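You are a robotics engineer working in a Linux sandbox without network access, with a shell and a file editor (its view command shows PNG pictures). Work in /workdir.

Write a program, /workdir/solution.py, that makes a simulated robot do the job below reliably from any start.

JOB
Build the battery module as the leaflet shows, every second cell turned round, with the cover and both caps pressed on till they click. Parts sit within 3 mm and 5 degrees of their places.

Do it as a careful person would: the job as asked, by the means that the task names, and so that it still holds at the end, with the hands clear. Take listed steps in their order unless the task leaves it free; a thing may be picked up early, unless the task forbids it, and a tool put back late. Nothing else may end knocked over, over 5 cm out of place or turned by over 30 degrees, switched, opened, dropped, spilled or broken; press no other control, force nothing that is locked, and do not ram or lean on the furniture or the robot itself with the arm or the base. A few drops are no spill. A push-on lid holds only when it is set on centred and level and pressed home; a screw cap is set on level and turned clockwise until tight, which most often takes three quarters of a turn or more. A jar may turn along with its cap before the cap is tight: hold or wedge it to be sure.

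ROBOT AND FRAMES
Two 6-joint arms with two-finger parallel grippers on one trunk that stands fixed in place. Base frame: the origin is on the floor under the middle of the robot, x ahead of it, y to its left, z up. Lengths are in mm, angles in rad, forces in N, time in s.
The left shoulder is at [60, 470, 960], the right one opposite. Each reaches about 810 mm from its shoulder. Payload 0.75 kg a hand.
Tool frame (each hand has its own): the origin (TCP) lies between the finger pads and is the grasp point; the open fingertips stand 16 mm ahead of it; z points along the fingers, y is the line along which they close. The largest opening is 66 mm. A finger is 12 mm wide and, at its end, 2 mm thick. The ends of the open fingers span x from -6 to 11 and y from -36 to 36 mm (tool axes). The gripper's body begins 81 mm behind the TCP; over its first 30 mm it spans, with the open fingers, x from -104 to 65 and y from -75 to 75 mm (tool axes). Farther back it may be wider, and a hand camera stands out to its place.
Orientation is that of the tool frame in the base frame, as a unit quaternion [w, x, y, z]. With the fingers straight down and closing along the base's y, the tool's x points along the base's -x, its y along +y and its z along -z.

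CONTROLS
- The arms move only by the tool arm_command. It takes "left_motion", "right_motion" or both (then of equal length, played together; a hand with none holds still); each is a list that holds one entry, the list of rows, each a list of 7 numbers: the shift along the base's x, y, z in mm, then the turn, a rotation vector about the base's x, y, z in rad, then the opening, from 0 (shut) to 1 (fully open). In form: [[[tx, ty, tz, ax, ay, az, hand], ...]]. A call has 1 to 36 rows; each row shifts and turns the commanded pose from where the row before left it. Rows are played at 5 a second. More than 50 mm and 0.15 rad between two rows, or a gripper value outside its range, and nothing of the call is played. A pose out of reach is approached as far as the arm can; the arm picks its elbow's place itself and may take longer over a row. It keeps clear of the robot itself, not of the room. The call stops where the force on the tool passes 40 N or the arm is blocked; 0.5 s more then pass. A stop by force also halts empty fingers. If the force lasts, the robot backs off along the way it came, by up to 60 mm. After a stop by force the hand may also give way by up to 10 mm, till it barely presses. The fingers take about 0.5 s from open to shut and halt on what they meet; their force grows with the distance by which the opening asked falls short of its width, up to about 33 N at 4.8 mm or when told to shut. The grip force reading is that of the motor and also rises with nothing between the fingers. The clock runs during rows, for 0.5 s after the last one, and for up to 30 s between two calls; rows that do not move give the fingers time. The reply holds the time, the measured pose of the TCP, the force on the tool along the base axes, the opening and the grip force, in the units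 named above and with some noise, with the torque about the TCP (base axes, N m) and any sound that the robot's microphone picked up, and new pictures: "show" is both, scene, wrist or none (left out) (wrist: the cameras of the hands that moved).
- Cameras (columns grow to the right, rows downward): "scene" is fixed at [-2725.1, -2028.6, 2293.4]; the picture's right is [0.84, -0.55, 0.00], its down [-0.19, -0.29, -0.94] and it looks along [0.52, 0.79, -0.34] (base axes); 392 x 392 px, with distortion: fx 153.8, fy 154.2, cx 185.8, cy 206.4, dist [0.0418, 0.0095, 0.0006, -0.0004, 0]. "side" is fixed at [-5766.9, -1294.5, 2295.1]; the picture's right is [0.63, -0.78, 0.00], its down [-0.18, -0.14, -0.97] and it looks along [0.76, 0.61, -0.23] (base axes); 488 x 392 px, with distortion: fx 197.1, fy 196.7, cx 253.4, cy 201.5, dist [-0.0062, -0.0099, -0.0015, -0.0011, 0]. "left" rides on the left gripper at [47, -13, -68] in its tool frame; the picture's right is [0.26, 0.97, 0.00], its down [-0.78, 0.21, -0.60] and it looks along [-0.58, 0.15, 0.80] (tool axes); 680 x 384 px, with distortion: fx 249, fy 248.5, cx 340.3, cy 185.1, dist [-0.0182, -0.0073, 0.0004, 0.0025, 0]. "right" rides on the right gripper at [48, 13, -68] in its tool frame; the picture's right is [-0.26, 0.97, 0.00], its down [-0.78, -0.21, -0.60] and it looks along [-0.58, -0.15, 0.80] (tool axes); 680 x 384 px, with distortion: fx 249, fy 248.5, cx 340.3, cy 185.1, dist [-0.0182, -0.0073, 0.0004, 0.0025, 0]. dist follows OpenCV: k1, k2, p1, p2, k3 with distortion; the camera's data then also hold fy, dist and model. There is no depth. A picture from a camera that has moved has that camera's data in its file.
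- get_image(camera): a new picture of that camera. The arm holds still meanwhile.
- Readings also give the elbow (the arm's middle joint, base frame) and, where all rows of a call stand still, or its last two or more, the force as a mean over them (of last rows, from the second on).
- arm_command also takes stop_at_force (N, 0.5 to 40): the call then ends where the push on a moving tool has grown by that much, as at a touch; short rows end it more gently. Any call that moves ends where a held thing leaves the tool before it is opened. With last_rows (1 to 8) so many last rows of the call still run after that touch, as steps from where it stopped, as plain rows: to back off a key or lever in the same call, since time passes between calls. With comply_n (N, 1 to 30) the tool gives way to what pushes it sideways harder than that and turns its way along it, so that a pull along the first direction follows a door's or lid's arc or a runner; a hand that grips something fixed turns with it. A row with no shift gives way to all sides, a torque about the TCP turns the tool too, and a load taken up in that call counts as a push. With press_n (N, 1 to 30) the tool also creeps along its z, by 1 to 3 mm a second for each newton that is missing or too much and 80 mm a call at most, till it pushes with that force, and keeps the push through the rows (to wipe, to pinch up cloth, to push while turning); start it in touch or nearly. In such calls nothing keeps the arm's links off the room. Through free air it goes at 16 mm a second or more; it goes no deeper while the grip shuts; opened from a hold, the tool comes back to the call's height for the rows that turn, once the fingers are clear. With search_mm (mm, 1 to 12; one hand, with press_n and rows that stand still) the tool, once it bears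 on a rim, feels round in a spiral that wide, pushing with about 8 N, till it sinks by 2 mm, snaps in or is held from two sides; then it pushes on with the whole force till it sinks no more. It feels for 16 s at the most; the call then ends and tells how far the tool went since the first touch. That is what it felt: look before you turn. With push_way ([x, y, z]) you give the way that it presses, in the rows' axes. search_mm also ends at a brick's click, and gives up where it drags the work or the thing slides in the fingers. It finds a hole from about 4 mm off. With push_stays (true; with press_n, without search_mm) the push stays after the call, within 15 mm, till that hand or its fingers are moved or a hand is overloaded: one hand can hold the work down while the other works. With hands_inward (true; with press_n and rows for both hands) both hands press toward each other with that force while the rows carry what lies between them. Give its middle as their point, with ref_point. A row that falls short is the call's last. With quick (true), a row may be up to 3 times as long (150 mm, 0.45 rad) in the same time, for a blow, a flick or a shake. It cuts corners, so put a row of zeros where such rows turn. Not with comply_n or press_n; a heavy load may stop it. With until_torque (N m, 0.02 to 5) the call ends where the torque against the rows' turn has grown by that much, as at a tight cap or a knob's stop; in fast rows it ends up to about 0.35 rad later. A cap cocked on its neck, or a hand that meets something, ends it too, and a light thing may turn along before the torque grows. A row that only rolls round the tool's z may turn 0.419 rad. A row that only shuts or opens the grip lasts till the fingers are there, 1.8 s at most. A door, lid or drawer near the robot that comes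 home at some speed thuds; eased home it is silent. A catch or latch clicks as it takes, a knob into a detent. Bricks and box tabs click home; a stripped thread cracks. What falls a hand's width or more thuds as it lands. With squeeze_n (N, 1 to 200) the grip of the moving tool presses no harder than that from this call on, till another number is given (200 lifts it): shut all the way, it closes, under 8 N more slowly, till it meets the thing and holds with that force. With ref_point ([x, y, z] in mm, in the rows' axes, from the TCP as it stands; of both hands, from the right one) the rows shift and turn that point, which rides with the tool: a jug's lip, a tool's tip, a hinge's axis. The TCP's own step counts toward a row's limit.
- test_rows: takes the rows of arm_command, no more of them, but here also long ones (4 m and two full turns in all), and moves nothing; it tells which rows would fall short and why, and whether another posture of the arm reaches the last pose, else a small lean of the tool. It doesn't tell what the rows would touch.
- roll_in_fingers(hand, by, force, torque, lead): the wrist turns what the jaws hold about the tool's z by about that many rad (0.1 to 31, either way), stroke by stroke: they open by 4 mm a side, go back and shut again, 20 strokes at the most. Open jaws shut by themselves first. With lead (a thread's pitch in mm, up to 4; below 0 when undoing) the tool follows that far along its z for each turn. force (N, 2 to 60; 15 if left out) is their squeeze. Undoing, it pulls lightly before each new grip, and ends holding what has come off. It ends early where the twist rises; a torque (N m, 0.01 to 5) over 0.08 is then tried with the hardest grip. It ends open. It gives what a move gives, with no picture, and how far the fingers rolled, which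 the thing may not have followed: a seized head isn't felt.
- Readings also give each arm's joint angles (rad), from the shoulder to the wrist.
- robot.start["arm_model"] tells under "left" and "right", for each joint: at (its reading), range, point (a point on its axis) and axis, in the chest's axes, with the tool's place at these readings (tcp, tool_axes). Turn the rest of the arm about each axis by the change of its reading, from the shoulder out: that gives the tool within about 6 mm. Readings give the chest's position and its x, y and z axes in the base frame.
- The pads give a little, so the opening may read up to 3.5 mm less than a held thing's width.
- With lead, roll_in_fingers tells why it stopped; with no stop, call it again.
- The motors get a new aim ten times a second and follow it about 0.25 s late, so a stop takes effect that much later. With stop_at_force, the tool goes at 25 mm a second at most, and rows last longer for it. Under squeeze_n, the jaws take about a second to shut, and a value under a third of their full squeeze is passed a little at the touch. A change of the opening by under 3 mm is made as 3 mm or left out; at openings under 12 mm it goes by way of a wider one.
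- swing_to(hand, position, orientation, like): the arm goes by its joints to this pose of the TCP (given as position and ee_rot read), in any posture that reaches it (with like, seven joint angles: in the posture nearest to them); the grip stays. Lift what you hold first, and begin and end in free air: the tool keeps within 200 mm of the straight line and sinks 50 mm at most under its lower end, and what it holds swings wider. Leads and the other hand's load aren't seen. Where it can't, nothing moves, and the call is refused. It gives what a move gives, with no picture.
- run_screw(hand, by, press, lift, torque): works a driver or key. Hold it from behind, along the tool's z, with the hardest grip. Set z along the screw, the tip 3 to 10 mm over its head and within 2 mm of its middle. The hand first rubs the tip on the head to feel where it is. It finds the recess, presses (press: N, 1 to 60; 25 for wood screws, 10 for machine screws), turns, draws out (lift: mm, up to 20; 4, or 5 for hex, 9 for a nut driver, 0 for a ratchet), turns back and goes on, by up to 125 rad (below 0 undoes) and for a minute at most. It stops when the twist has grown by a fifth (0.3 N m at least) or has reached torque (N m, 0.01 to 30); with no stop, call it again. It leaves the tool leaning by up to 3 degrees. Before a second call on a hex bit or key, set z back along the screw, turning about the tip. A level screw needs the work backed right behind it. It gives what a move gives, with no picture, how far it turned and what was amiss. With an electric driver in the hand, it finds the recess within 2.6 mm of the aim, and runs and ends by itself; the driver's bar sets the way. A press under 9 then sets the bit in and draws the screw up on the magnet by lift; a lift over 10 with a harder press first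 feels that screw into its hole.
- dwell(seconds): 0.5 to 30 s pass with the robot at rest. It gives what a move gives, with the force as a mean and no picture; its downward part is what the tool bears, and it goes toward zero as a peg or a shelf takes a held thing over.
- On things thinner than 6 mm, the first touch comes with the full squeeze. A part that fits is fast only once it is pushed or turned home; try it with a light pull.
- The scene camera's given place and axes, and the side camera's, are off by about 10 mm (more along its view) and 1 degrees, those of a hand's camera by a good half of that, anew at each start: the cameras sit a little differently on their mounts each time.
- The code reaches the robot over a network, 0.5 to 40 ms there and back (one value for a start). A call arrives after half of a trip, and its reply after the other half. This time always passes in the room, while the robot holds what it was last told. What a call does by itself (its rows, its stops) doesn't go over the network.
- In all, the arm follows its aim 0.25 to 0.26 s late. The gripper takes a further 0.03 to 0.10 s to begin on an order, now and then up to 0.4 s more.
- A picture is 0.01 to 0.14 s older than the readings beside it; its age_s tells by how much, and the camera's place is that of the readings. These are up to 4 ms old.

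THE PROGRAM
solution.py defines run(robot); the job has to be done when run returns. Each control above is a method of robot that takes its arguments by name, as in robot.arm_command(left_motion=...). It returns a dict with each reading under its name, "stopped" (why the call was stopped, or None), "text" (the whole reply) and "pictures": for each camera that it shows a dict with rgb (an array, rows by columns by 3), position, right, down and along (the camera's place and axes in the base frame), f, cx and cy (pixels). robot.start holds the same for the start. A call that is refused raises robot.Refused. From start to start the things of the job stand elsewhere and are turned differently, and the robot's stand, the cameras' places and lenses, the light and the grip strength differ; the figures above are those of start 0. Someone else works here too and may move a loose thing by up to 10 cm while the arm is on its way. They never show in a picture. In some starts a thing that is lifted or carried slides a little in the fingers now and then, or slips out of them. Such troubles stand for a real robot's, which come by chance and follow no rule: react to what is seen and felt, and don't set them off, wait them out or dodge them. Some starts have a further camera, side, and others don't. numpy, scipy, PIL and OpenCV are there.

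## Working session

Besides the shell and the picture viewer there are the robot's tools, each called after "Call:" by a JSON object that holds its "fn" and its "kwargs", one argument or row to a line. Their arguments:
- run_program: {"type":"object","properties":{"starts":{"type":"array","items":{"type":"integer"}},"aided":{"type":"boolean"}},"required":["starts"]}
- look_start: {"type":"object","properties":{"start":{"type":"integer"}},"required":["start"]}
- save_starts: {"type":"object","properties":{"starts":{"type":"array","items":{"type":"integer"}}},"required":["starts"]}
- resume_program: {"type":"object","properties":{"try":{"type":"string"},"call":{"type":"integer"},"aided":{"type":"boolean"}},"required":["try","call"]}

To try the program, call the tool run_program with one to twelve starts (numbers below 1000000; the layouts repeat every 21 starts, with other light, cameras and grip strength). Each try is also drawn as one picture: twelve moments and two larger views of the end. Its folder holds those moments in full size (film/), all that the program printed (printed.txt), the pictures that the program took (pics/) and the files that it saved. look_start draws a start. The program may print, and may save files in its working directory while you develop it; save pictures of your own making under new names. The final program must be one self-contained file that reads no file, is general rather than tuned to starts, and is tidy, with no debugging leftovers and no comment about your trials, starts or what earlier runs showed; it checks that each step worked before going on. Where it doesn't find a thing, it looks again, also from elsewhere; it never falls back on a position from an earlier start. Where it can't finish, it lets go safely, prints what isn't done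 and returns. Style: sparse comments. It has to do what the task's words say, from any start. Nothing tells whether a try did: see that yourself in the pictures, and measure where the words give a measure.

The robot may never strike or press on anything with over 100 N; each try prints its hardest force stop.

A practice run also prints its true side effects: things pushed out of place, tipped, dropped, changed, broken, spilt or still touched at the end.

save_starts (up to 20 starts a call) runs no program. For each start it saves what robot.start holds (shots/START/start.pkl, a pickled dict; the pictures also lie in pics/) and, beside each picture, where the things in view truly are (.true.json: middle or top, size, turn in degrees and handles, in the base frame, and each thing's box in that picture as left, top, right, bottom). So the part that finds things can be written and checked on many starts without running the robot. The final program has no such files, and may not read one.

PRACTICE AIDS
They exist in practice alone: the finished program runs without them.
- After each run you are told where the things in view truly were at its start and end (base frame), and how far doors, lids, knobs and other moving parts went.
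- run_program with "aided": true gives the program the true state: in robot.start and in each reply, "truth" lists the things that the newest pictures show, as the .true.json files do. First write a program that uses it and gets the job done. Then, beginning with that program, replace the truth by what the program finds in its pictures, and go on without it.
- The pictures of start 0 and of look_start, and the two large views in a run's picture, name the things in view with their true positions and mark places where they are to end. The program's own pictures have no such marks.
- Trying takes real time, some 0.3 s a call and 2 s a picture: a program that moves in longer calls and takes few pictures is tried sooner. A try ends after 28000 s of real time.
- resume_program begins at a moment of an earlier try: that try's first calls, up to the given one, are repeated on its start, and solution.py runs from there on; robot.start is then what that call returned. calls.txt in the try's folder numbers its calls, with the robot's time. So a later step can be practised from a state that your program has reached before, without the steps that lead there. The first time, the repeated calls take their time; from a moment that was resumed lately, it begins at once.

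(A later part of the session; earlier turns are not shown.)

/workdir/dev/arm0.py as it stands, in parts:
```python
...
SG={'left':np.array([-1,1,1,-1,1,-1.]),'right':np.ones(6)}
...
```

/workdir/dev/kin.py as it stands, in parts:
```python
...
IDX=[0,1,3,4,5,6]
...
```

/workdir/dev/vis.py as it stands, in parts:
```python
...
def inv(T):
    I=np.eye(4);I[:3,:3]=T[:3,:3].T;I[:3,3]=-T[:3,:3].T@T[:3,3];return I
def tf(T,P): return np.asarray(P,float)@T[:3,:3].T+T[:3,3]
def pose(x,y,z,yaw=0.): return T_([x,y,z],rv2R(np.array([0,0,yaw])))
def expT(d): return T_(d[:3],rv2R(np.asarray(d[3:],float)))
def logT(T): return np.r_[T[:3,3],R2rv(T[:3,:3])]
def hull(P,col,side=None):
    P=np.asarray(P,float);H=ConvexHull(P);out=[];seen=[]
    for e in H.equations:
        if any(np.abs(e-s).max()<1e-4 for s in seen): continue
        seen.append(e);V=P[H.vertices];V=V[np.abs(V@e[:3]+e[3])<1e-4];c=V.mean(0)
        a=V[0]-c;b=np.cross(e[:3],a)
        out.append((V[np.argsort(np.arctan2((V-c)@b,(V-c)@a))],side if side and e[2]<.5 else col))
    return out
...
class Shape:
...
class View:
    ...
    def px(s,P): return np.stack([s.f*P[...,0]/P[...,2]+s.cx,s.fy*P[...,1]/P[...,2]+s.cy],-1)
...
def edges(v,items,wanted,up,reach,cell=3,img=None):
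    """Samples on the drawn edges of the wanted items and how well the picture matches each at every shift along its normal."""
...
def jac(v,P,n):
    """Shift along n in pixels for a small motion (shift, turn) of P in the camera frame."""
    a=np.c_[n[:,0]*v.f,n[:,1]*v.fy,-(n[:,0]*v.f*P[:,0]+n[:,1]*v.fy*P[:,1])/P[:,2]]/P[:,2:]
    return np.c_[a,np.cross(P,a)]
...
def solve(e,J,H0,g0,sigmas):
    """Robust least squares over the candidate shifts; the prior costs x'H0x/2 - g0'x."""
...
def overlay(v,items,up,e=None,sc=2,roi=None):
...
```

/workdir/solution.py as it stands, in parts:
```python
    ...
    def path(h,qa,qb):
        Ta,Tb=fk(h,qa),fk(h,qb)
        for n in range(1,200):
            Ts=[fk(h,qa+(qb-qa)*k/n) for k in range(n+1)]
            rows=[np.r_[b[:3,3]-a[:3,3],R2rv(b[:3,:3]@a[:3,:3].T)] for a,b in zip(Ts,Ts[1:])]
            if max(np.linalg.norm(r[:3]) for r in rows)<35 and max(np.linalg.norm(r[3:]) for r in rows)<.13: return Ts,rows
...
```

Call:
{"fn": "run_program", "kwargs": {
  "starts": [13,15],
  "aided": true
}}

```text
start 13: the program ran to its end; ended at 367 s after 102 calls; force stops 0; side effects: none; picture: runs/006_start13/film.png
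truly, at the start (base frame, mm): slim prismatic cell middle [360.0, -91.0, 795.0], turned -3.0 degrees; slim prismatic cell middle [533.0, 84.0, 795.0], turned 106.0 degrees; slim prismatic cell middle [496.0, 229.0, 795.0], turned 2.0 degrees; slim prismatic cell middle [541.0, 390.0, 795.0], turned -174.0 degrees; cell separator middle [406.0, -252.0, 792.0], turned -67.0 degrees; push-on link middle [598.0, -441.0, 748.0], turned 126.0 degrees; cell separator middle [430.0, -307.0, 792.0], turned -67.0 degrees; push-on link middle [604.0, -115.0, 748.0], turned -77.0 degrees; cell separator middle [453.0, -363.0, 792.0], turned -67.0 degrees; push-on link middle [294.0, -313.0, 748.0], turned 56.0 degrees; module cover middle [565.0, -318.0, 765.0], turned -90.0 degrees; black terminal cap middle [478.0, 417.0, 751.0], turned 101.0 degrees; red terminal cap middle [378.0, 210.0, 751.0], turned 134.0 degrees; module case middle [455.0, -100.0, 798.0], turned -90.0 degrees; separator stand middle [430.0, -307.0, 755.0], turned -67.0 degrees
truly, at the end (base frame, mm): slim prismatic cell middle [360.0, -91.0, 795.0], turned -3.0 degrees; slim prismatic cell middle [533.0, 84.0, 795.0], turned 106.0 degrees; slim prismatic cell middle [496.0, 229.0, 795.0], turned 2.0 degrees; slim prismatic cell middle [541.0, 390.0, 795.0], turned -174.0 degrees; cell separator middle [406.0, -252.0, 792.0], turned -67.0 degrees; push-on link middle [598.0, -441.0, 748.0], turned 126.0 degrees; cell separator middle [430.0, -307.0, 792.0], turned -67.0 degrees; push-on link middle [604.0, -115.0, 748.0], turned -77.0 degrees; cell separator middle [453.0, -363.0, 792.0], turned -67.0 degrees; push-on link middle [294.0, -313.0, 748.0], turned 56.0 degrees; module cover middle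 [565.0, -318.0, 765.0], turned -90.0 degrees; black terminal cap middle [478.0, 417.0, 751.0], turned 101.0 degrees; red terminal cap middle [378.0, 210.0, 751.0], turned 134.0 degrees; separator stand middle [430.0, -307.0, 755.0], turned -67.0 degrees; module case middle [455.0, -100.0, 798.0], turned -90.0 degrees
right case 14
right sep 6
right cover 8
right link 3
right link 1
right link 3
left case 10
left cell 3
left cell 3
left cell 3
left cap 3
left cap 3

start 15: the program ran to its end; ended at 357 s after 102 calls; force stops 0; side effects: none; picture: runs/006_start15/film.png
truly, at the start (base frame, mm): slim prismatic cell middle [328.0, -27.0, 795.0], turned -104.0 degrees; slim prismatic cell middle [596.0, 172.0, 795.0], turned -166.0 degrees; slim prismatic cell middle [350.0, 152.0, 795.0], turned 177.0 degrees; slim prismatic cell middle [653.0, 388.0, 795.0], turned -140.0 degrees; cell separator middle [429.0, -204.0, 792.0], turned -98.0 degrees; push-on link middle [234.0, -189.0, 748.0], turned -57.0 degrees; cell separator middle [421.0, -263.0, 792.0], turned -98.0 degrees; push-on link middle [331.0, -160.0, 748.0], turned 81.0 degrees; cell separator middle [413.0, -323.0, 792.0], turned -98.0 degrees; push-on link middle [623.0, -462.0, 748.0], turned -178.0 degrees; module cover middle [554.0, -331.0, 765.0], turned -76.0 degrees; black terminal cap middle [580.0, 271.0, 751.0], turned 7.0 degrees; red terminal cap middle [521.0, 457.0, 751.0], turned -86.0 degrees; module case middle [455.0, -50.0, 798.0], turned -90.0 degrees; separator stand middle [421.0, -263.0, 755.0], turned -98.0 degrees
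truly, at the end (base frame, mm): slim prismatic cell middle [328.0, -27.0, 795.0], turned -104.0 degrees; slim prismatic cell middle [596.0, 172.0, 795.0], turned -166.0 degrees; slim prismatic cell middle [350.0, 152.0, 795.0], turned 177.0 degrees; slim prismatic cell middle [653.0, 388.0, 795.0], turned -140.0 degrees; cell separator middle [429.0, -204.0, 792.0], turned -98.0 degrees; push-on link middle [234.0, -189.0, 748.0], turned -57.0 degrees; cell separator middle [421.0, -263.0, 792.0], turned -98.0 degrees; push-on link middle [331.0, -160.0, 748.0], turned 81.0 degrees; cell separator middle [413.0, -323.0, 792.0], turned -98.0 degrees; push-on link middle [527.0, -445.0, 748.0], turned -176.0 degrees; module cover middle [554.0, -331.0, 765.0], turned -76.0 degrees; black terminal cap middle [580.0, 271.0, 751.0], turned 7.0 degrees; red terminal cap middle [521.0, 457.0, 751.0], turned -86.0 degrees; separator stand middle [421.0, -263.0, 755.0], turned -98.0 degrees; module case middle [455.0, -50.0, 798.0], turned -90.0 degrees
right case 14
right sep 6
right cover 8
right link 3
right link 3
right link 3
left case 10
left cell 3
left cell 3
left cell 3
left cap 3
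left cap 3
```

```bash
cd /workdir; for d in runs/006_start13 runs/006_start15; do stat -c '%y %n' $d/solution.py $d/pics/000_left.png $d/log.pkl; done; df -h . | tail -1; du -sh runs
cat >> dev/models.py <<'EOF'
PF=dict(xa=10.5,za=16.,xb=1.5,zb=15.,ta=1.5,xk=23.5,zk=-40.,tk=22.,xc=-9.,tc=3.)
def finger_shape(s,**kw):
    p=type('P',(),{**PF,**kw})
    return Shape(hull([(p.xa,0,p.za),(p.xa,s*p.ta,p.za),(p.xb,0,p.zb),(p.xb,s*p.ta,p.zb),(p.xk,0,p.zk),(p.xk,s*p.tk,p.zk),(p.xc,0,-62),(p.xc,s*p.tc,-62),(p.xk,0,-62)],'finger'))
EOF
cat > /tmp/t4.py <<'EOF'
import sys,pickle,time; sys.path.insert(0,'/workdir/dev')
from models import *
from PIL import Image
np.set_printoptions(precision=2,suppress=True,linewidth=200)
st,log=pickle.load(open('/workdir/runs/006_start13/log.pkl','rb'))
ims=[]
for h,q,r,tag,_ in log:
    if tag=='finger' and len(ims)<20:
        v=View(r['pictures'][h]);M=inv(T_(r[h+'_position'],q2R(r[h+'_ee_rot'])))@v.read;w=r[h+'_width'];print(h,w,M[:3,3],v.f,v.cx,v.cy)
        v.img=255*(np.clip(v.img,0,255)/255)**.6
        ims.append(overlay(v,[(finger_shape(s),inv(M)@pose(0,s*w/2,0)) for s in(1,-1)],np.array([0,0,1.]),sc=1))
Image.fromarray(np.vstack([np.hstack([ims[i],ims[i+5]]) for i in (0,2,3)])).save('/tmp/m.png')
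EOF
python3 /tmp/t4.py
```

```text
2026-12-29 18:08:20.110100506 +0000 runs/006_start13/solution.py
1970-01-01 00:00:00.000000000 +0000 runs/006_start13/pics/000_left.png
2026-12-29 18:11:44.204448491 +0000 runs/006_start13/log.pkl
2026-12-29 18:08:19.794990066 +0000 runs/006_start15/solution.py
1970-01-01 00:00:00.000000000 +0000 runs/006_start15/pics/000_left.png
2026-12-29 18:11:48.612448702 +0000 runs/006_start15/log.pkl
/dev/vda        252G  1.7G   80G   2% /
247M	runs
left 66.0 [ 47.69 -11.7  -67.87] 249.0 340.3 185.1
left 46.0 [ 47.66 -11.57 -67.83] 249.0 340.3 185.1
left 26.0 [ 47.52 -11.57 -67.92] 249.0 340.3 185.1
left 13.0 [ 47.52 -11.67 -67.92] 249.0 340.3 185.1
left 0.0 [ 47.57 -11.77 -67.79] 249.0 340.3 185.1
right 66.0 [ 46.69  12.6  -67.88] 249.0 340.3 185.1
right 46.0 [ 46.82  12.6  -67.92] 249.0 340.3 185.1
right 26.0 [ 46.83  12.65 -67.73] 249.0 340.3 185.1
right 13.0 [ 46.65  12.65 -67.81] 249.0 340.3 185.1
right 0.0 [ 46.69  12.45 -67.9 ] 249.0 340.3 185.1
```

View /tmp/m.png

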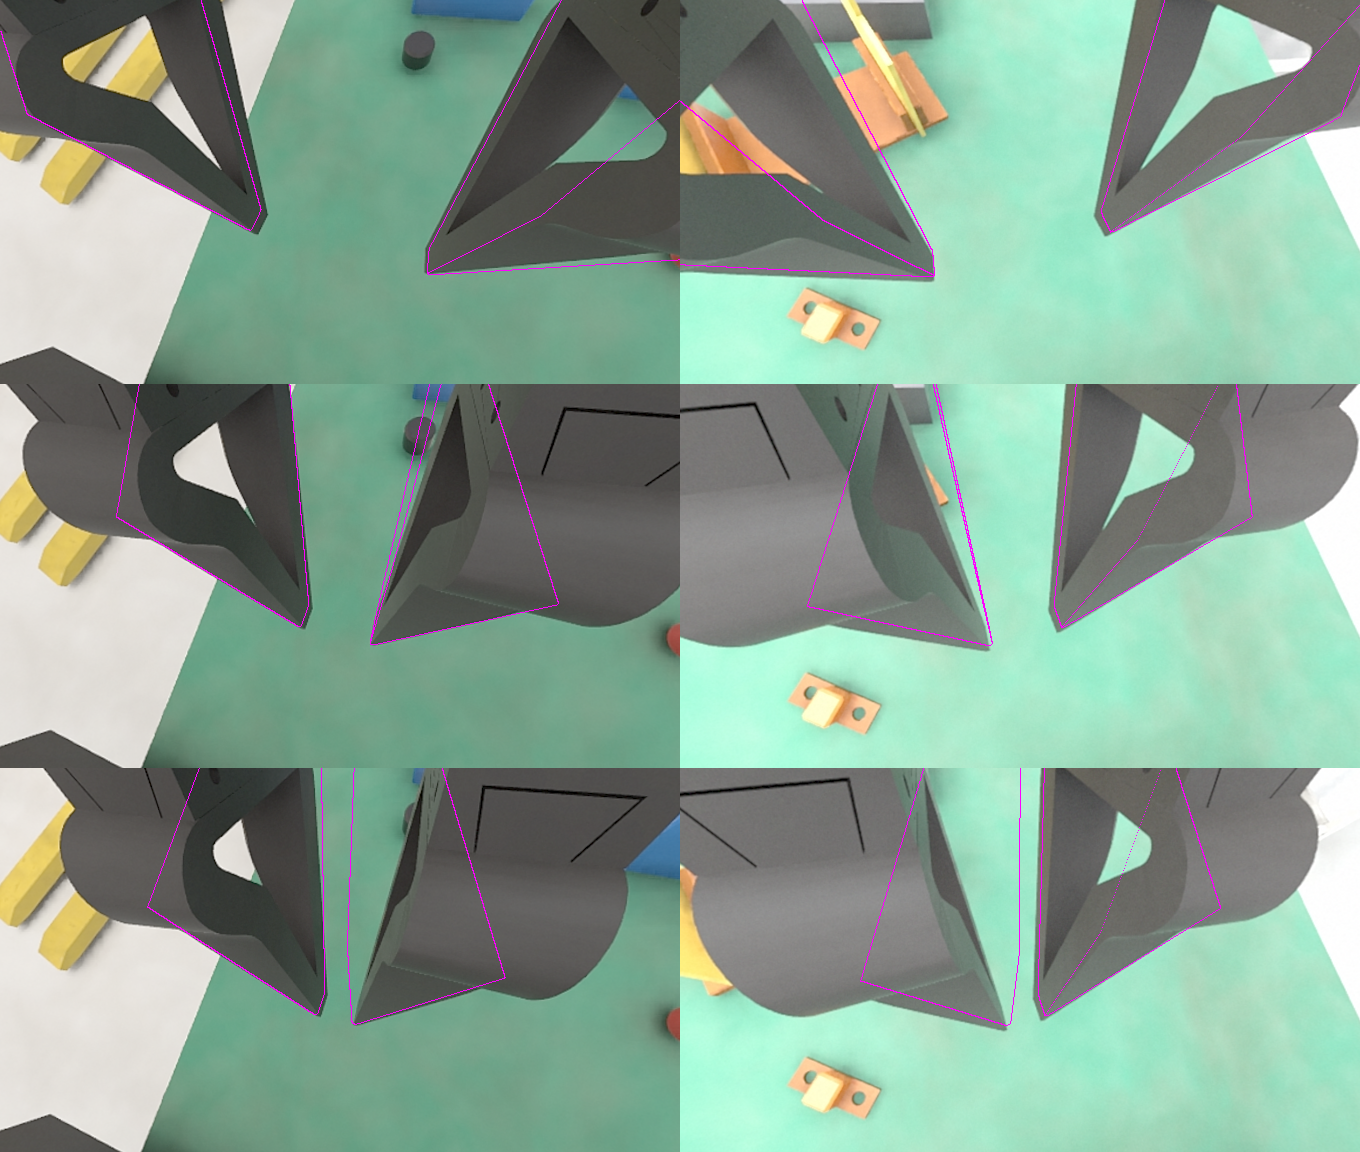

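```bash
cd /workdir; cat > dev/bundle.py <<'EOF'
from models import *
np.set_printoptions(precision=2,suppress=True,linewidth=200)
def edge_list(sh):
    a=np.arange(len(sh.V));b=a+1
    b[sh.cut[1:]-1]=sh.cut[:-1]
    return a,b,np.repeat(np.arange(len(sh.N)),np.diff(sh.cut))
def dverts(make,P,names):
    sh=make(**P);D=[]
    for n in names:
        s2=make(**{**P,n:P[n]+1e-2});d=np.zeros_like(sh.V)
        ctr=lambda s:np.add.reduceat(s.V,s.cut[:-1])/np.diff(s.cut)[:,None]
        c1,c2=ctr(sh),ctr(s2)
        for i in range(len(sh.N)):
            j=np.argmin(np.linalg.norm(c2-c1[i],axis=1)+10*np.linalg.norm(s2.N-sh.N[i],axis=1))
            A=sh.V[sh.cut[i]:sh.cut[i+1]];B=s2.V[s2.cut[j]:s2.cut[j+1]]
            dd=(B[np.linalg.norm(A[:,None]-B[None],axis=2).argmin(1)]-A)/1e-2
            dd[np.abs(dd).max(1)>20]=0
            d[sh.cut[i]:sh.cut[i+1]]=dd
        D.append(d)
    return sh,np.array(D)
def param_jac(v,sh,D,T,e,sel):
    a,b,f=edge_list(sh);V=tf(T,sh.V);vis=((sh.N@T[:3,:3].T)[f]*V[a]).sum(1)<0;a,b=a[vis],b[vis]
    P=e['P'][sel];n=e['n'][sel];d=V[b]-V[a]
    t=np.clip(((P[:,None]-V[a])*d).sum(2)/np.maximum((d*d).sum(1),1e-9),0,1);Q=V[a]+t[...,None]*d
    dist=np.linalg.norm(v.px(Q)-e['u'][sel][:,None],axis=2)+.3*np.abs(Q[...,2]-P[:,None,2])
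    w=np.exp(-(dist-dist.min(1,keepdims=True))/.3)*(dist<4);w/=np.maximum(w.sum(1,keepdims=True),1e-9)
    dP=np.einsum('ne,kec->nkc',w*(1-t),D[:,a])+np.einsum('ne,kec->nkc',w*t,D[:,b])
    return np.einsum('nkc,nc->nk',dP@T[:3,:3].T,jac(v,P,n)[:,:3])
EOF
python3 - <<'EOF'
s=open('/workdir/dev/models.py').read()
i=s.index('PF=dict')
s=s[:i]+'''PF=dict(xa=10.5,za=16.,xb=1.5,zb=15.,ta=1.5,xk=23.5,zk=-40.,tk=22.,xc=-6.,yc=4.,ya=0.,yb=0.)
def finger_shape(s,**kw):
    p=type('P',(),{**PF,**kw})
    return Shape(hull([(p.xa,s*p.ya,p.za),(p.xa,s*p.ta,p.za),(p.xb,s*p.yb,p.zb),(p.xb,s*p.ta,p.zb),(p.xk,s*8,p.zk),(p.xk,s*p.tk,p.zk),(p.xc,s*p.yc,-62),(p.xc,s*15,-62),(p.xk,s*10,-62)],'finger'))
'''
open('/workdir/dev/models.py','w').write(s)
EOF
cat > /tmp/t5.py <<'EOF'
import sys,pickle,time; sys.path.insert(0,'/workdir/dev')
from bundle import *
from PIL import Image
groups=[]
def mk(h,r):
    v=View(r['pictures'][h]);M=inv(T_(r[h+'_position'],q2R(r[h+'_ee_rot'])))@v.read;v.w_=r[h+'_width'];return v,M
for s in range(20):
    st=pickle.load(open(f'/workdir/shots/{s}/start.pkl','rb'))
    for h in ('left','right'):
        v,M=mk(h,st);groups.append([h,[v],M,np.eye(4)])
for s in (13,15):
    st,log=pickle.load(open(f'/workdir/runs/006_start{s}/log.pkl','rb'))
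    for hh in ('left','right'):
        L=[mk(h,r) for h,q,r,tag,_ in log if tag=='finger' and h==hh][:4];groups.append([hh,[l[0] for l in L],L[0][1],np.eye(4)])
print('nominal mount mean/std',[ (np.mean([logT(g[2]) for g in groups if g[0]==h],0),np.std([logT(g[2]) for g in groups if g[0]==h],0)*[1,1,1,57,57,57]) for h in('left','right')])
P=dict(PF);names=['xa','za','xb','zb','ta','xk','tk','xc','yc','ya','yb']
H0=np.diag(1/np.array([2,2,2,.01,.01,.01])**2)
for reach in (16,10,6,6,4,3,3,3):
    S={s:dverts(lambda **k:finger_shape(s,**k),P,names) for s in (1,-1)}
    A=np.eye(len(names))/9;b=np.zeros(len(names));hits=[]
    for g in groups:
        E=[];Js=[];Jp=[]
        for v in g[1]:
            Tt=inv(g[2]@g[3]);items=[(S[s][0],Tt@pose(0,s*v.w_/2,0)) for s in(1,-1)]
            e=edges(v,items,[0,1],np.zeros(3),reach,cell=2)
            Pt=tf(inv(Tt),e['P']);keep=(Pt[:,2]>-33)|((Pt[:,0]<2)&(np.abs(Pt[:,1])<v.w_/2+7))
            e={k:x[keep] for k,x in e.items()}
            jp=np.zeros((len(e['u']),len(names)))
            for k,s in enumerate((1,-1)):
                sel=e['own']==k
                if sel.any(): jp[sel]=param_jac(v,*S[s],items[k][1],e,sel)
            E.append(e);Js.append(-jac(v,e['P'],e['n']));Jp.append(jp)
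        e={k:np.concatenate([x[k] for x in E]) for k in E[0]};J=np.vstack(Js);jp=np.vstack(Jp)
        x,H,w,d,hit=solve(e,J,H0,-H0@logT(g[3]),np.geomspace(reach*.7,max(.8,reach/4),8))
        g[3]=g[3]@expT(x);hits.append(hit.mean())
        r=d-J@x;Hi=np.linalg.inv(H+H0);B=J.T@(jp*w[:,None])
        A+=jp.T@(jp*w[:,None])-B.T@Hi@B;b+=jp.T@(w*r)
    dp=np.linalg.solve(A,b)
    for n,d in zip(names,dp): P[n]+=d
    X=np.array([logT(g[3]) for g in groups])*[1,1,1,57,57,57]
    print(reach,np.mean(hits).round(2),np.min(hits).round(2),{n:round(float(P[n]),2) for n in names})
for h in('left','right'):
    Xh=X[[g[0]==h for g in groups]];print(h,Xh.mean(0),Xh.std(0))
print(X[26:28],X[30:32],X[-4:])
ims=[]
for g,k in ((groups[-4],0),(groups[-3],2),(groups[-2],3),(groups[5],0)):
    v=g[1][k];v.img=255*(np.clip(v.img,0,255)/255)**.6;ims.append(overlay(v,[(S[s][0],inv(g[2]@g[3])@pose(0,s*v.w_/2,0)) for s in(1,-1)],np.zeros(3),sc=2,roi=(170,110,510,310)))
Image.fromarray(np.vstack([np.hstack(ims[:2]),np.hstack(ims[2:])])).save('/tmp/m.png')
EOF
python3 /tmp/t5.py
```

```text
nominal mount mean/std [(array([ 47.54, -12.67, -67.81,  -0.54,  -0.42,   1.26]), array([0.55, 0.67, 0.16, 0.05, 0.08, 0.04])), (array([ 47.53,  12.62, -67.53,  -0.45,  -0.58,   1.76]), array([0.44, 0.42, 0.18, 0.07, 0.08, 0.05]))]
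16 0.3 0.01 {'xa': 9.35, 'za': 18.46, 'xb': 0.42, 'zb': 16.7, 'ta': 2.78, 'xk': 22.7, 'tk': 23.48, 'xc': -11.31, 'yc': 4.7, 'ya': 0.52, 'yb': -0.28}
10 0.44 0.05 {'xa': 9.29, 'za': 17.79, 'xb': -1.52, 'zb': 18.49, 'ta': 1.73, 'xk': 22.48, 'tk': 23.07, 'xc': -14.22, 'yc': 5.13, 'ya': 1.23, 'yb': 0.98}
6 0.55 0.2 {'xa': 10.15, 'za': 15.45, 'xb': -1.19, 'zb': 16.96, 'ta': 1.08, 'xk': 22.3, 'tk': 22.92, 'xc': -16.41, 'yc': 5.63, 'ya': 0.93, 'yb': 1.1}
6 0.59 0.21 {'xa': 10.95, 'za': 12.85, 'xb': -0.24, 'zb': 14.33, 'ta': 0.79, 'xk': 22.12, 'tk': 23.03, 'xc': -18.85, 'yc': 6.17, 'ya': 0.47, 'yb': 1.1}
4 0.64 0.22 {'xa': 11.5, 'za': 11.26, 'xb': 0.48, 'zb': 12.44, 'ta': 0.55, 'xk': 22.17, 'tk': 23.06, 'xc': -19.99, 'yc': 6.46, 'ya': 0.2, 'yb': 1.1}
3 0.66 0.25 {'xa': 11.73, 'za': 10.63, 'xb': 0.93, 'zb': 11.52, 'ta': 0.39, 'xk': 22.1, 'tk': 23.24, 'xc': -20.74, 'yc': 6.61, 'ya': 0.1, 'yb': 1.1}
3 0.7 0.26 {'xa': 12.23, 'za': 9.25, 'xb': 1.62, 'zb': 9.73, 'ta': 0.17, 'xk': 21.98, 'tk': 23.63, 'xc': -21.62, 'yc': 6.79, 'ya': 0.0, 'yb': 1.1}
3 0.76 0.27 {'xa': 12.32, 'za': 8.93, 'xb': 1.83, 'zb': 8.99, 'ta': 0.05, 'xk': 21.9, 'tk': 23.9, 'xc': -22.21, 'yc': 6.92, 'ya': 0.02, 'yb': 1.1}
left [ 2.18  2.29 -5.24 -0.26 -0.45 -0.11] [3.58 3.14 6.08 1.06 0.97 0.7 ]
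right [-0.23  2.13 -7.38 -0.65  0.17  0.21] [2.35 2.59 4.75 0.46 0.77 0.56]
[[  5.42   7.79 -10.24   2.14  -2.38   0.47]
 [ -2.08   4.55 -10.27  -1.02   0.31   0.68]] [[  4.52   6.72 -10.43  -0.2   -0.35  -0.6 ]
 [ -1.37   5.27  -9.15  -0.46  -0.2   -0.51]] [[  1.07   4.28 -12.99  -0.74  -0.1    0.99]
 [ -2.3    4.46 -10.53  -0.94   0.44   0.69]
 [  5.1    4.13  -3.12  -1.25   0.59  -0.24]
 [ -2.03   5.67 -10.55  -0.47   0.28  -0.46]]
```

View /tmp/m.png

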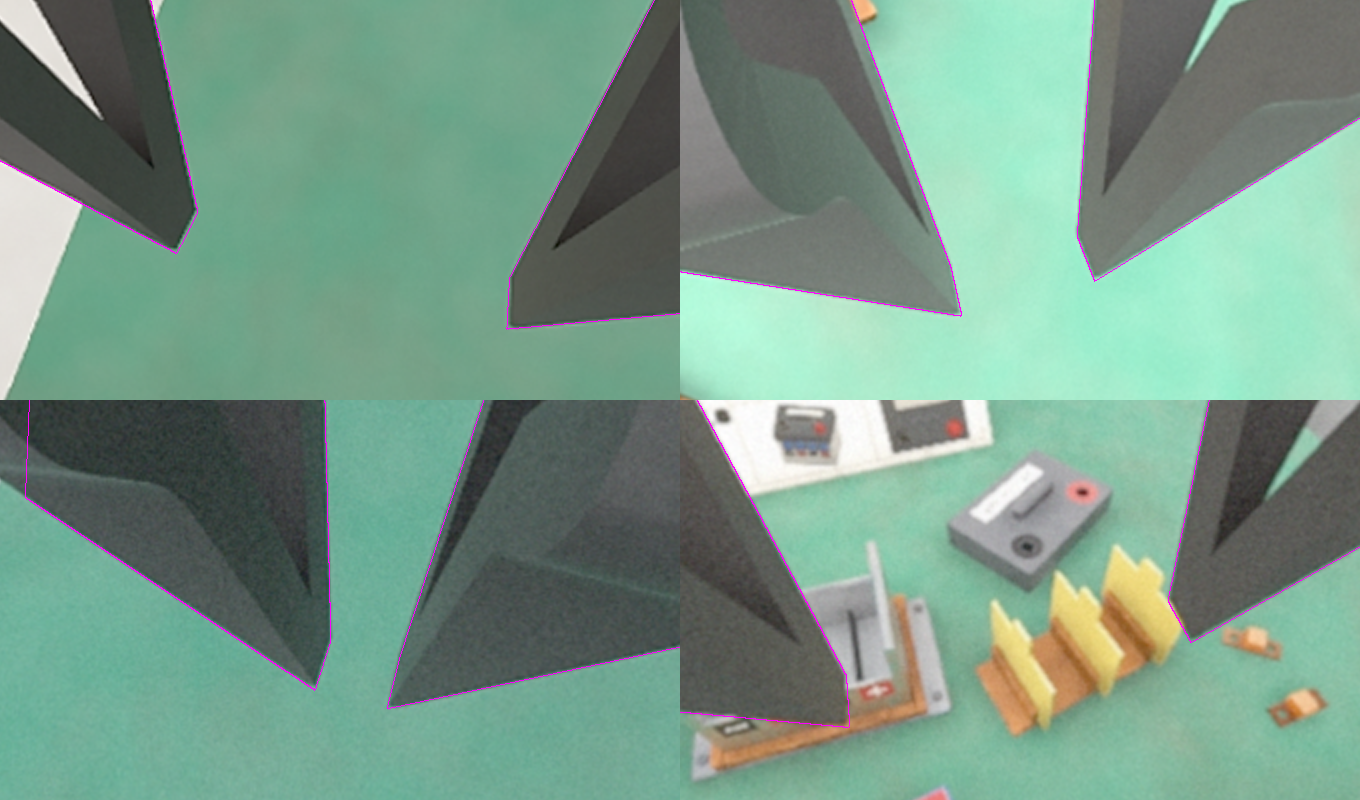

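```bash
cd /workdir; python3 - <<'EOF'
s=open('/tmp/t5.py').read()
s=s.replace("v.w_=r[h+'_width'];return v,M","""v.w_=r[h+'_width']
    g=cv2.GaussianBlur(v.img,(0,0),1.).max(2);level=np.percentile(g[250:],45) ;level=min(level,np.percentile(g[250:],25))
    thr=(level+np.median(g[10:100,250:430]))/2
    n,lab=cv2.connectedComponents(cv2.morphologyEx((g>thr).astype(np.uint8),cv2.MORPH_OPEN,np.ones((3,3),np.uint8)),connectivity=4)
    top=np.unique(np.r_[lab[5:60].ravel(),lab[100:,335:345].ravel()]);bg=np.isin(lab,top[top>0])
    v.sil=np.where(bg[...,None],np.float32(COL['green']),np.float32(30));return v,M""")
s=s.replace("names=['xa','za','xb','zb','ta','xk','tk','xc','yc','ya','yb']","names=['xa','xb','zb','ta','xk','tk','xc','yc','ya','yb']")
s=s.replace("[2,2,2,.01,.01,.01]","[3,3,5,.01,.01,.01]")
s=s.replace("for reach in (16,10,6,6,4,3,3,3):","for it,reach in enumerate((35,25,16,10,6,6,4,4,3,3,3,3,3,3)):")
s=s.replace("reach,cell=2)","reach,cell=2,img=v.sil if reach>8 else None)")
s=s.replace("    dp=np.linalg.solve(A,b)\n","    dp=np.linalg.solve(A,b)*(it>2)\n")
s=s.replace("    print(reach,","    if it%3==1: print(reach,")
open('/tmp/t5.py','w').write(s)
EOF
python3 /tmp/t5.py
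```

```text
nominal mount mean/std [(array([ 47.54, -12.67, -67.81,  -0.54,  -0.42,   1.26]), array([0.55, 0.67, 0.16, 0.05, 0.08, 0.04])), (array([ 47.53,  12.62, -67.53,  -0.45,  -0.58,   1.76]), array([0.44, 0.42, 0.18, 0.07, 0.08, 0.05]))]
25 0.31 0.2 {'xa': 10.5, 'xb': 1.5, 'zb': 15.0, 'ta': 1.5, 'xk': 23.5, 'tk': 22.0, 'xc': -6.0, 'yc': 4.0, 'ya': 0.0, 'yb': 0.0}
6 0.59 0.4 {'xa': 11.08, 'xb': 7.48, 'zb': 5.82, 'ta': -0.68, 'xk': 22.96, 'tk': 20.28, 'xc': -15.42, 'yc': 5.93, 'ya': -2.75, 'yb': -0.26}
4 0.71 0.45 {'xa': 11.49, 'xb': 12.19, 'zb': 19.4, 'ta': -2.91, 'xk': 23.16, 'tk': 20.46, 'xc': -18.79, 'yc': 6.6, 'ya': -2.13, 'yb': -0.26}
3 0.14 0.01 {'xa': 3.85, 'xb': 8.32, 'zb': 18.04, 'ta': -1.51, 'xk': 14.44, 'tk': 30.86, 'xc': -23.03, 'yc': 5.78, 'ya': -1.69, 'yb': 0.08}
3 0.21 0.02 {'xa': 1.97, 'xb': 9.04, 'zb': 15.09, 'ta': -1.52, 'xk': 10.74, 'tk': 36.39, 'xc': -24.95, 'yc': 5.2, 'ya': -1.27, 'yb': -1.77}
left [ 1.22  3.23 -8.88 -0.42  0.18 -0.35] [2.93 3.13 6.35 1.1  0.56 0.95]
right [-1.24  2.49 -9.62 -0.06  0.05  0.15] [2.55 4.49 5.09 1.38 0.57 0.7 ]
[[ -0.22   6.12 -18.55  -0.39  -0.11   0.05]
 [ -3.86   0.99  -8.8    0.6   -0.01   0.75]] [[  5.35   9.13 -10.62  -0.36   0.71   0.5 ]
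 [ -1.54   3.89 -11.34  -0.59  -0.58  -0.04]] [[  0.33   6.13 -13.35  -0.49   0.91  -0.3 ]
 [ -1.47   7.34 -10.72  -0.18  -0.66   1.6 ]
 [  4.76   5.75  -2.77  -1.02   1.39  -1.35]
 [ -0.57   8.91 -11.24   0.46  -1.21   0.65]]
```

```bash
cd /workdir; cat > /tmp/t6.py <<'EOF'
import sys,pickle,time; sys.path.insert(0,'/workdir/dev')
from bundle import *
from scipy.optimize import least_squares
groups=[]
def mk(h,r):
    v=View(r['pictures'][h]);M=inv(T_(r[h+'_position'],q2R(r[h+'_ee_rot'])))@v.read;v.w_=r[h+'_width'];v.g=cv2.GaussianBlur(v.img.max(2),(0,0),.7);return v,M
for s in range(20):
    st=pickle.load(open(f'/workdir/shots/{s}/start.pkl','rb'))
    for h in ('left','right'):
        v,M=mk(h,st);groups.append([h,[v],M,np.zeros(6)])
for s in (13,15):
    st,log=pickle.load(open(f'/workdir/runs/006_start{s}/log.pkl','rb'))
    for hh in ('left','right'):
        L=[mk(h,r) for h,q,r,tag,_ in log if tag=='finger' and h==hh][:3];groups.append([hh,[l[0] for l in L],L[0][1],np.zeros(6)])
# lines: outer edge, tip edge, inner edge
def lines(p):
    xa,ya,xk,yk,xb,yb,xc,yc,yt=p
    return np.array([[(xa,ya,16),(xk,yk,-40)],[(xb,yt,16),(xa,yt,16)],[(xc,yc,-62),(xb,yb,16)]],float)
TS=[np.linspace(.04,.7,14),np.linspace(.25,.75,4),np.linspace(.3,.95,14)]
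def pts(p,w):
    P=[];D=[];S=[]
    for s in (1,-1):
        for (a,b),t in zip(lines(p),TS):
            P.append((a+(b-a)*t[:,None]+[0,w/2,0])*[1,s,1]);D.append(np.tile((b-a)*[1,s,1],(len(t),1)));S+=[s]*len(t)
    return np.vstack(P),np.vstack(D),np.array(S)
def proj(v,M,p,shift=None):
    P,D,S=pts(p,v.w_);T=inv(M);u=v.px(tf(T,P));t=v.px(tf(T,P+D*1e-3))-u;t/=np.linalg.norm(t,axis=1)[:,None]
    return u,np.c_[t[:,1],-t[:,0]]*S[:,None],tf(T,P)
def samp(g,u): u=u.astype(np.float32);return cv2.remap(g,u[...,0],u[...,1],cv2.INTER_LINEAR,borderMode=cv2.BORDER_REPLICATE)
p=np.array([10.5,1.5,23.5,22,1,0,-18,6,.5])
G=np.stack(np.meshgrid(np.arange(-12,13,1.),np.arange(-12,13,1.),np.arange(-22,23,2.)),-1).reshape(-1,3)
for g in groups:
    v=g[1][0];u,n,P=proj(v,g[2],p);U=v.px(P[None]-G[:,None]);a,b=samp(v.g,U+3*n),samp(v.g,U-3*n)
    sc=np.clip(np.log((a+10)/(b+10)),-.1,.6).mean(1);k=sc.argmax();g[3][:3]=G[k];g.append(sc[k])
print(np.array([g[4] for g in groups]))
for it,L in enumerate((8,5,3,3,3)):
    obs=[]
    for g in groups:
        for v in g[1]:
            u,n,P=proj(v,g[2]@expT(g[3]),p);s=np.arange(-L,L+.1,.5);pr=samp(v.g,u[:,None]+s[None,:,None]*n[:,None]);d=np.diff(pr,axis=1)
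            k=d[:,1:-1].argmax(1)+1;i=np.arange(len(k));sub=.5*(d[i,k-1]-d[i,k+1])/np.minimum(d[i,k-1]-2*d[i,k]+d[i,k+1],-1e-6)
            obs.append((g,v,u+n*(s[k]+.25+.5*np.clip(sub,-.5,.5))[:,None],(d[i,k]>4)&(u[:,0]>3)&(u[:,0]<676)&(u[:,1]<380)))
    def res1(g,x,p):
        out=[]
        for gg,v,m,ok in obs:
            if gg is g:
                u,n,_=proj(v,g[2]@expT(x),p);r=((u-m)*n).sum(1)*ok/.5;out.append(np.sign(r)*np.sqrt(2*np.log1p(r*r/2)))
        return np.concatenate(out+[x/[4,4,6,.009,.009,.009]])
    for k in range(4):
        A=np.eye(9)/25;b=np.zeros(9);keep=[]
        for g in groups:
            r=res1(g,g[3],p);J=np.array([(res1(g,g[3]+e*1e-5,p)-r)/1e-5 for e in np.eye(6)]).T;Jp=np.array([(res1(g,g[3],p+e*1e-4)-r)/1e-4 for e in np.eye(9)]).T
            Hi=np.linalg.inv(J.T@J);B=J.T@Jp;A+=Jp.T@Jp-B.T@Hi@B;b-=Jp.T@r-B.T@Hi@J.T@r;keep.append((Hi,B,J.T@r,np.median(np.abs(r))))
        dp=np.linalg.solve(A,b);p=p+dp
        for g,(Hi,B,jr,_) in zip(groups,keep): g[3]=g[3]-Hi@(jr+B@dp)
    print(p,np.mean([k[3] for k in keep]),np.max([k[3] for k in keep]))
X=np.array([g[3] for g in groups])*[1,1,1,57,57,57]
for h in('left','right'):
    Xh=X[[g[0]==h for g in groups]];print(h,Xh.mean(0),Xh.std(0))
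print(X[26:28],X[30:32],X[-4:],sep='\n')
EOF
python3 /tmp/t6.py
```

```text
[0.56 0.57 0.55 0.53 0.48 0.56 0.51 0.51 0.56 0.54 0.53 0.58 0.52 0.52 0.51 0.55 0.58 0.53 0.59 0.52 0.52 0.56 0.58 0.55 0.51 0.57 0.58 0.52 0.57 0.56 0.5  0.51 0.55 0.58 0.54 0.54 0.52 0.47 0.53
 0.53 0.57 0.55 0.52 0.55]
[ 7.47  0.54 17.85 27.46 -3.89  0.66 -0.74  0.84  1.05] 1.7415145686882452 3.0899131236855744
[  8.77   2.01  19.98  26.28  -0.96  -0.07 -25.74   6.94   0.07] 0.2750709205076354 1.1471567645544045
[  8.81   2.18  20.03  26.24  -0.99  -0.01 -28.98   7.72   0.01] 0.337117147251068 2.8646656031228384
[  8.75   2.28  20.02  26.24  -0.99  -0.07 -29.31   7.81  -0.04] 0.311084943436493 1.7348929065243026
[  8.87   2.27  20.12  26.28  -0.78  -0.12 -29.29   7.83  -0.08] 0.26243691409317704 1.2533854059288174
left [ 0.96  1.13 -2.57 -0.08  0.29 -0.03] [ 4.01  4.64 10.39  0.43  0.37  0.44]
right [-0.3   0.84 -2.52 -0.02 -0.05 -0.08] [3.24 5.18 5.77 0.33 0.32 0.41]
[[ 11.67  14.94 -34.15  -0.58   0.39  -0.34]
 [ -1.23   3.49  -2.14  -0.31   0.24   0.53]]
[[ 3.96  2.72  5.4  -0.55  0.8  -0.09]
 [-0.87  4.19 -1.53  0.06 -0.08 -0.59]]
[[-0.27  3.11 -4.56 -0.01  0.24  1.15]
 [-1.04  3.23 -2.08 -0.25  0.13  0.49]
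 [ 3.93  2.96  5.26 -0.47  0.85 -0.06]
 [-0.86  4.06 -1.61  0.35 -0.01 -0.62]]
```

```bash
cd /workdir
cp /tmp/t6.py dev/fingerfit.py
cat > /tmp/t7.py <<'EOF'
import sys,pickle,time; sys.path.insert(0,'/workdir/dev')
from bundle import *
from PIL import Image
st,log=pickle.load(open('/workdir/runs/006_start13/log.pkl','rb'))
ims=[]
for tg,sel,hw in (('link',(0,1,3,4,5),45),('cap',(0,1,2,3,4),45),('cover',(0,1,2,4,6),110),('cover',(3,5,7),110),('sep',(0,3),110)):
    L=[l for l in log if l[3]==tg]
    for i in sel:
        h,q,r,tag,_=L[i];v=View(r['pictures'][h]);im=np.clip(v.img,0,255)
        if hw<50:
            m=(im[...,0]>im[...,1]+25) if (tg=='link' or i>2) else (im.max(2)<75)
            m=m[30:200,270:420];ys,xs=np.nonzero(m[:, :] if tg=='link' or i>2 else m[:110]);c=(int(np.median(xs))+270,int(np.median(ys))+30)
        else: c=(340,150)
        a=cv2.getRectSubPix(im,(2*hw,2*hw),c)[::-1,::-1];ims.append(cv2.resize(a,(290,290),interpolation=cv2.INTER_CUBIC).clip(0,255).astype(np.uint8))
Image.fromarray(np.vstack([np.hstack(ims[i:i+5]) for i in range(0,20,5)])).save('/tmp/m.png')
EOF
python3 /tmp/t7.py
```

```text
numpy/_core/fromnumeric.py:3860: RuntimeWarning: Mean of empty slice.
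  return _methods._mean(a, axis=axis, dtype=dtype,
numpy/_core/_methods.py:144: RuntimeWarning: invalid value encountered in scalar divide
  ret = ret.dtype.type(ret / rcount)
Traceback (most recent call last):
  File "/tmp/t7.py", line 12, in <module>
    m=m[30:200,270:420];ys,xs=np.nonzero(m[:, :] if tg=='link' or i>2 else m[:110]);c=(int(np.median(xs))+270,int(np.median(ys))+30)
                                                                                       ~~~^^^^^^^^^^^^^^^
ValueError: cannot convert float NaN to integer
```

View /tmp/m.png

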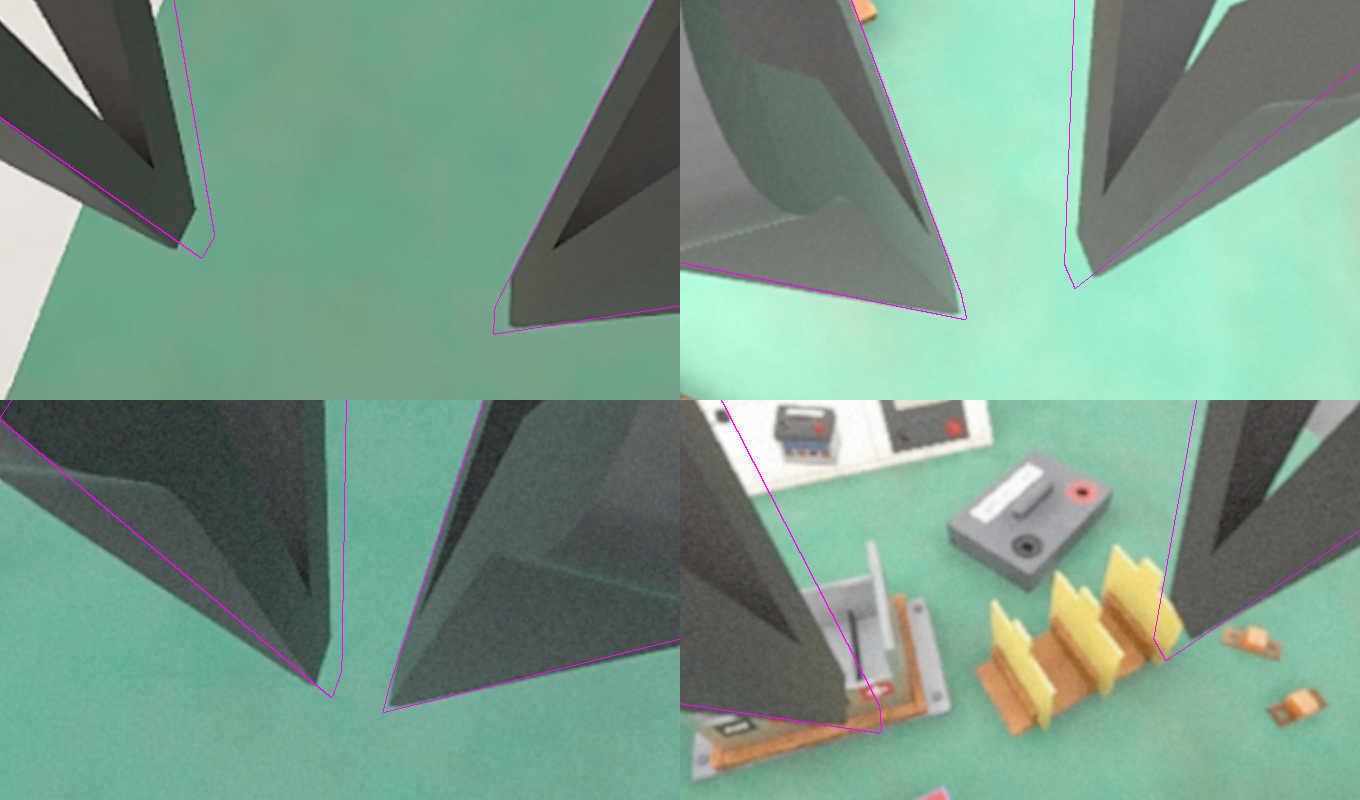

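```bash
cd /workdir; cat > /tmp/t7.py <<'EOF'
import sys,pickle,time; sys.path.insert(0,'/workdir/dev')
from bundle import *
from PIL import Image
st,log=pickle.load(open('/workdir/runs/006_start13/log.pkl','rb'))
ims=[]
for tg,sel,hw,key in (('link',(0,1,3,4,5),60,'link'),('cap',(0,1,2,3,4),50,'cap'),('cover',(0,1,2,4,6),120,'cover'),('cover',(3,5,7),120,'cover'),('sep',(0,3),120,'stand')):
    L=[l for l in log if l[3]==tg]
    for i in sel:
        h,q,r,tag,_=L[i];v=View(r['pictures'][h]);im=np.clip(v.img,0,255)
        P=tf(inv(v.read),[t['centre'] for t in st['truth'] if key in t['name']]);P=P[np.argmin(np.linalg.norm(P-[0,0,120],axis=1))];c=tuple(float(x) for x in v.px(P))
        a=cv2.getRectSubPix(im,(2*hw,2*hw),c)[::-1,::-1];ims.append(cv2.resize(a,(290,290),interpolation=cv2.INTER_CUBIC).clip(0,255).astype(np.uint8))
Image.fromarray(np.vstack([np.hstack(ims[i:i+5]) for i in range(0,20,5)])).save('/tmp/m.png')
EOF
python3 /tmp/t7.py && echo ok
```

```text
ok
```

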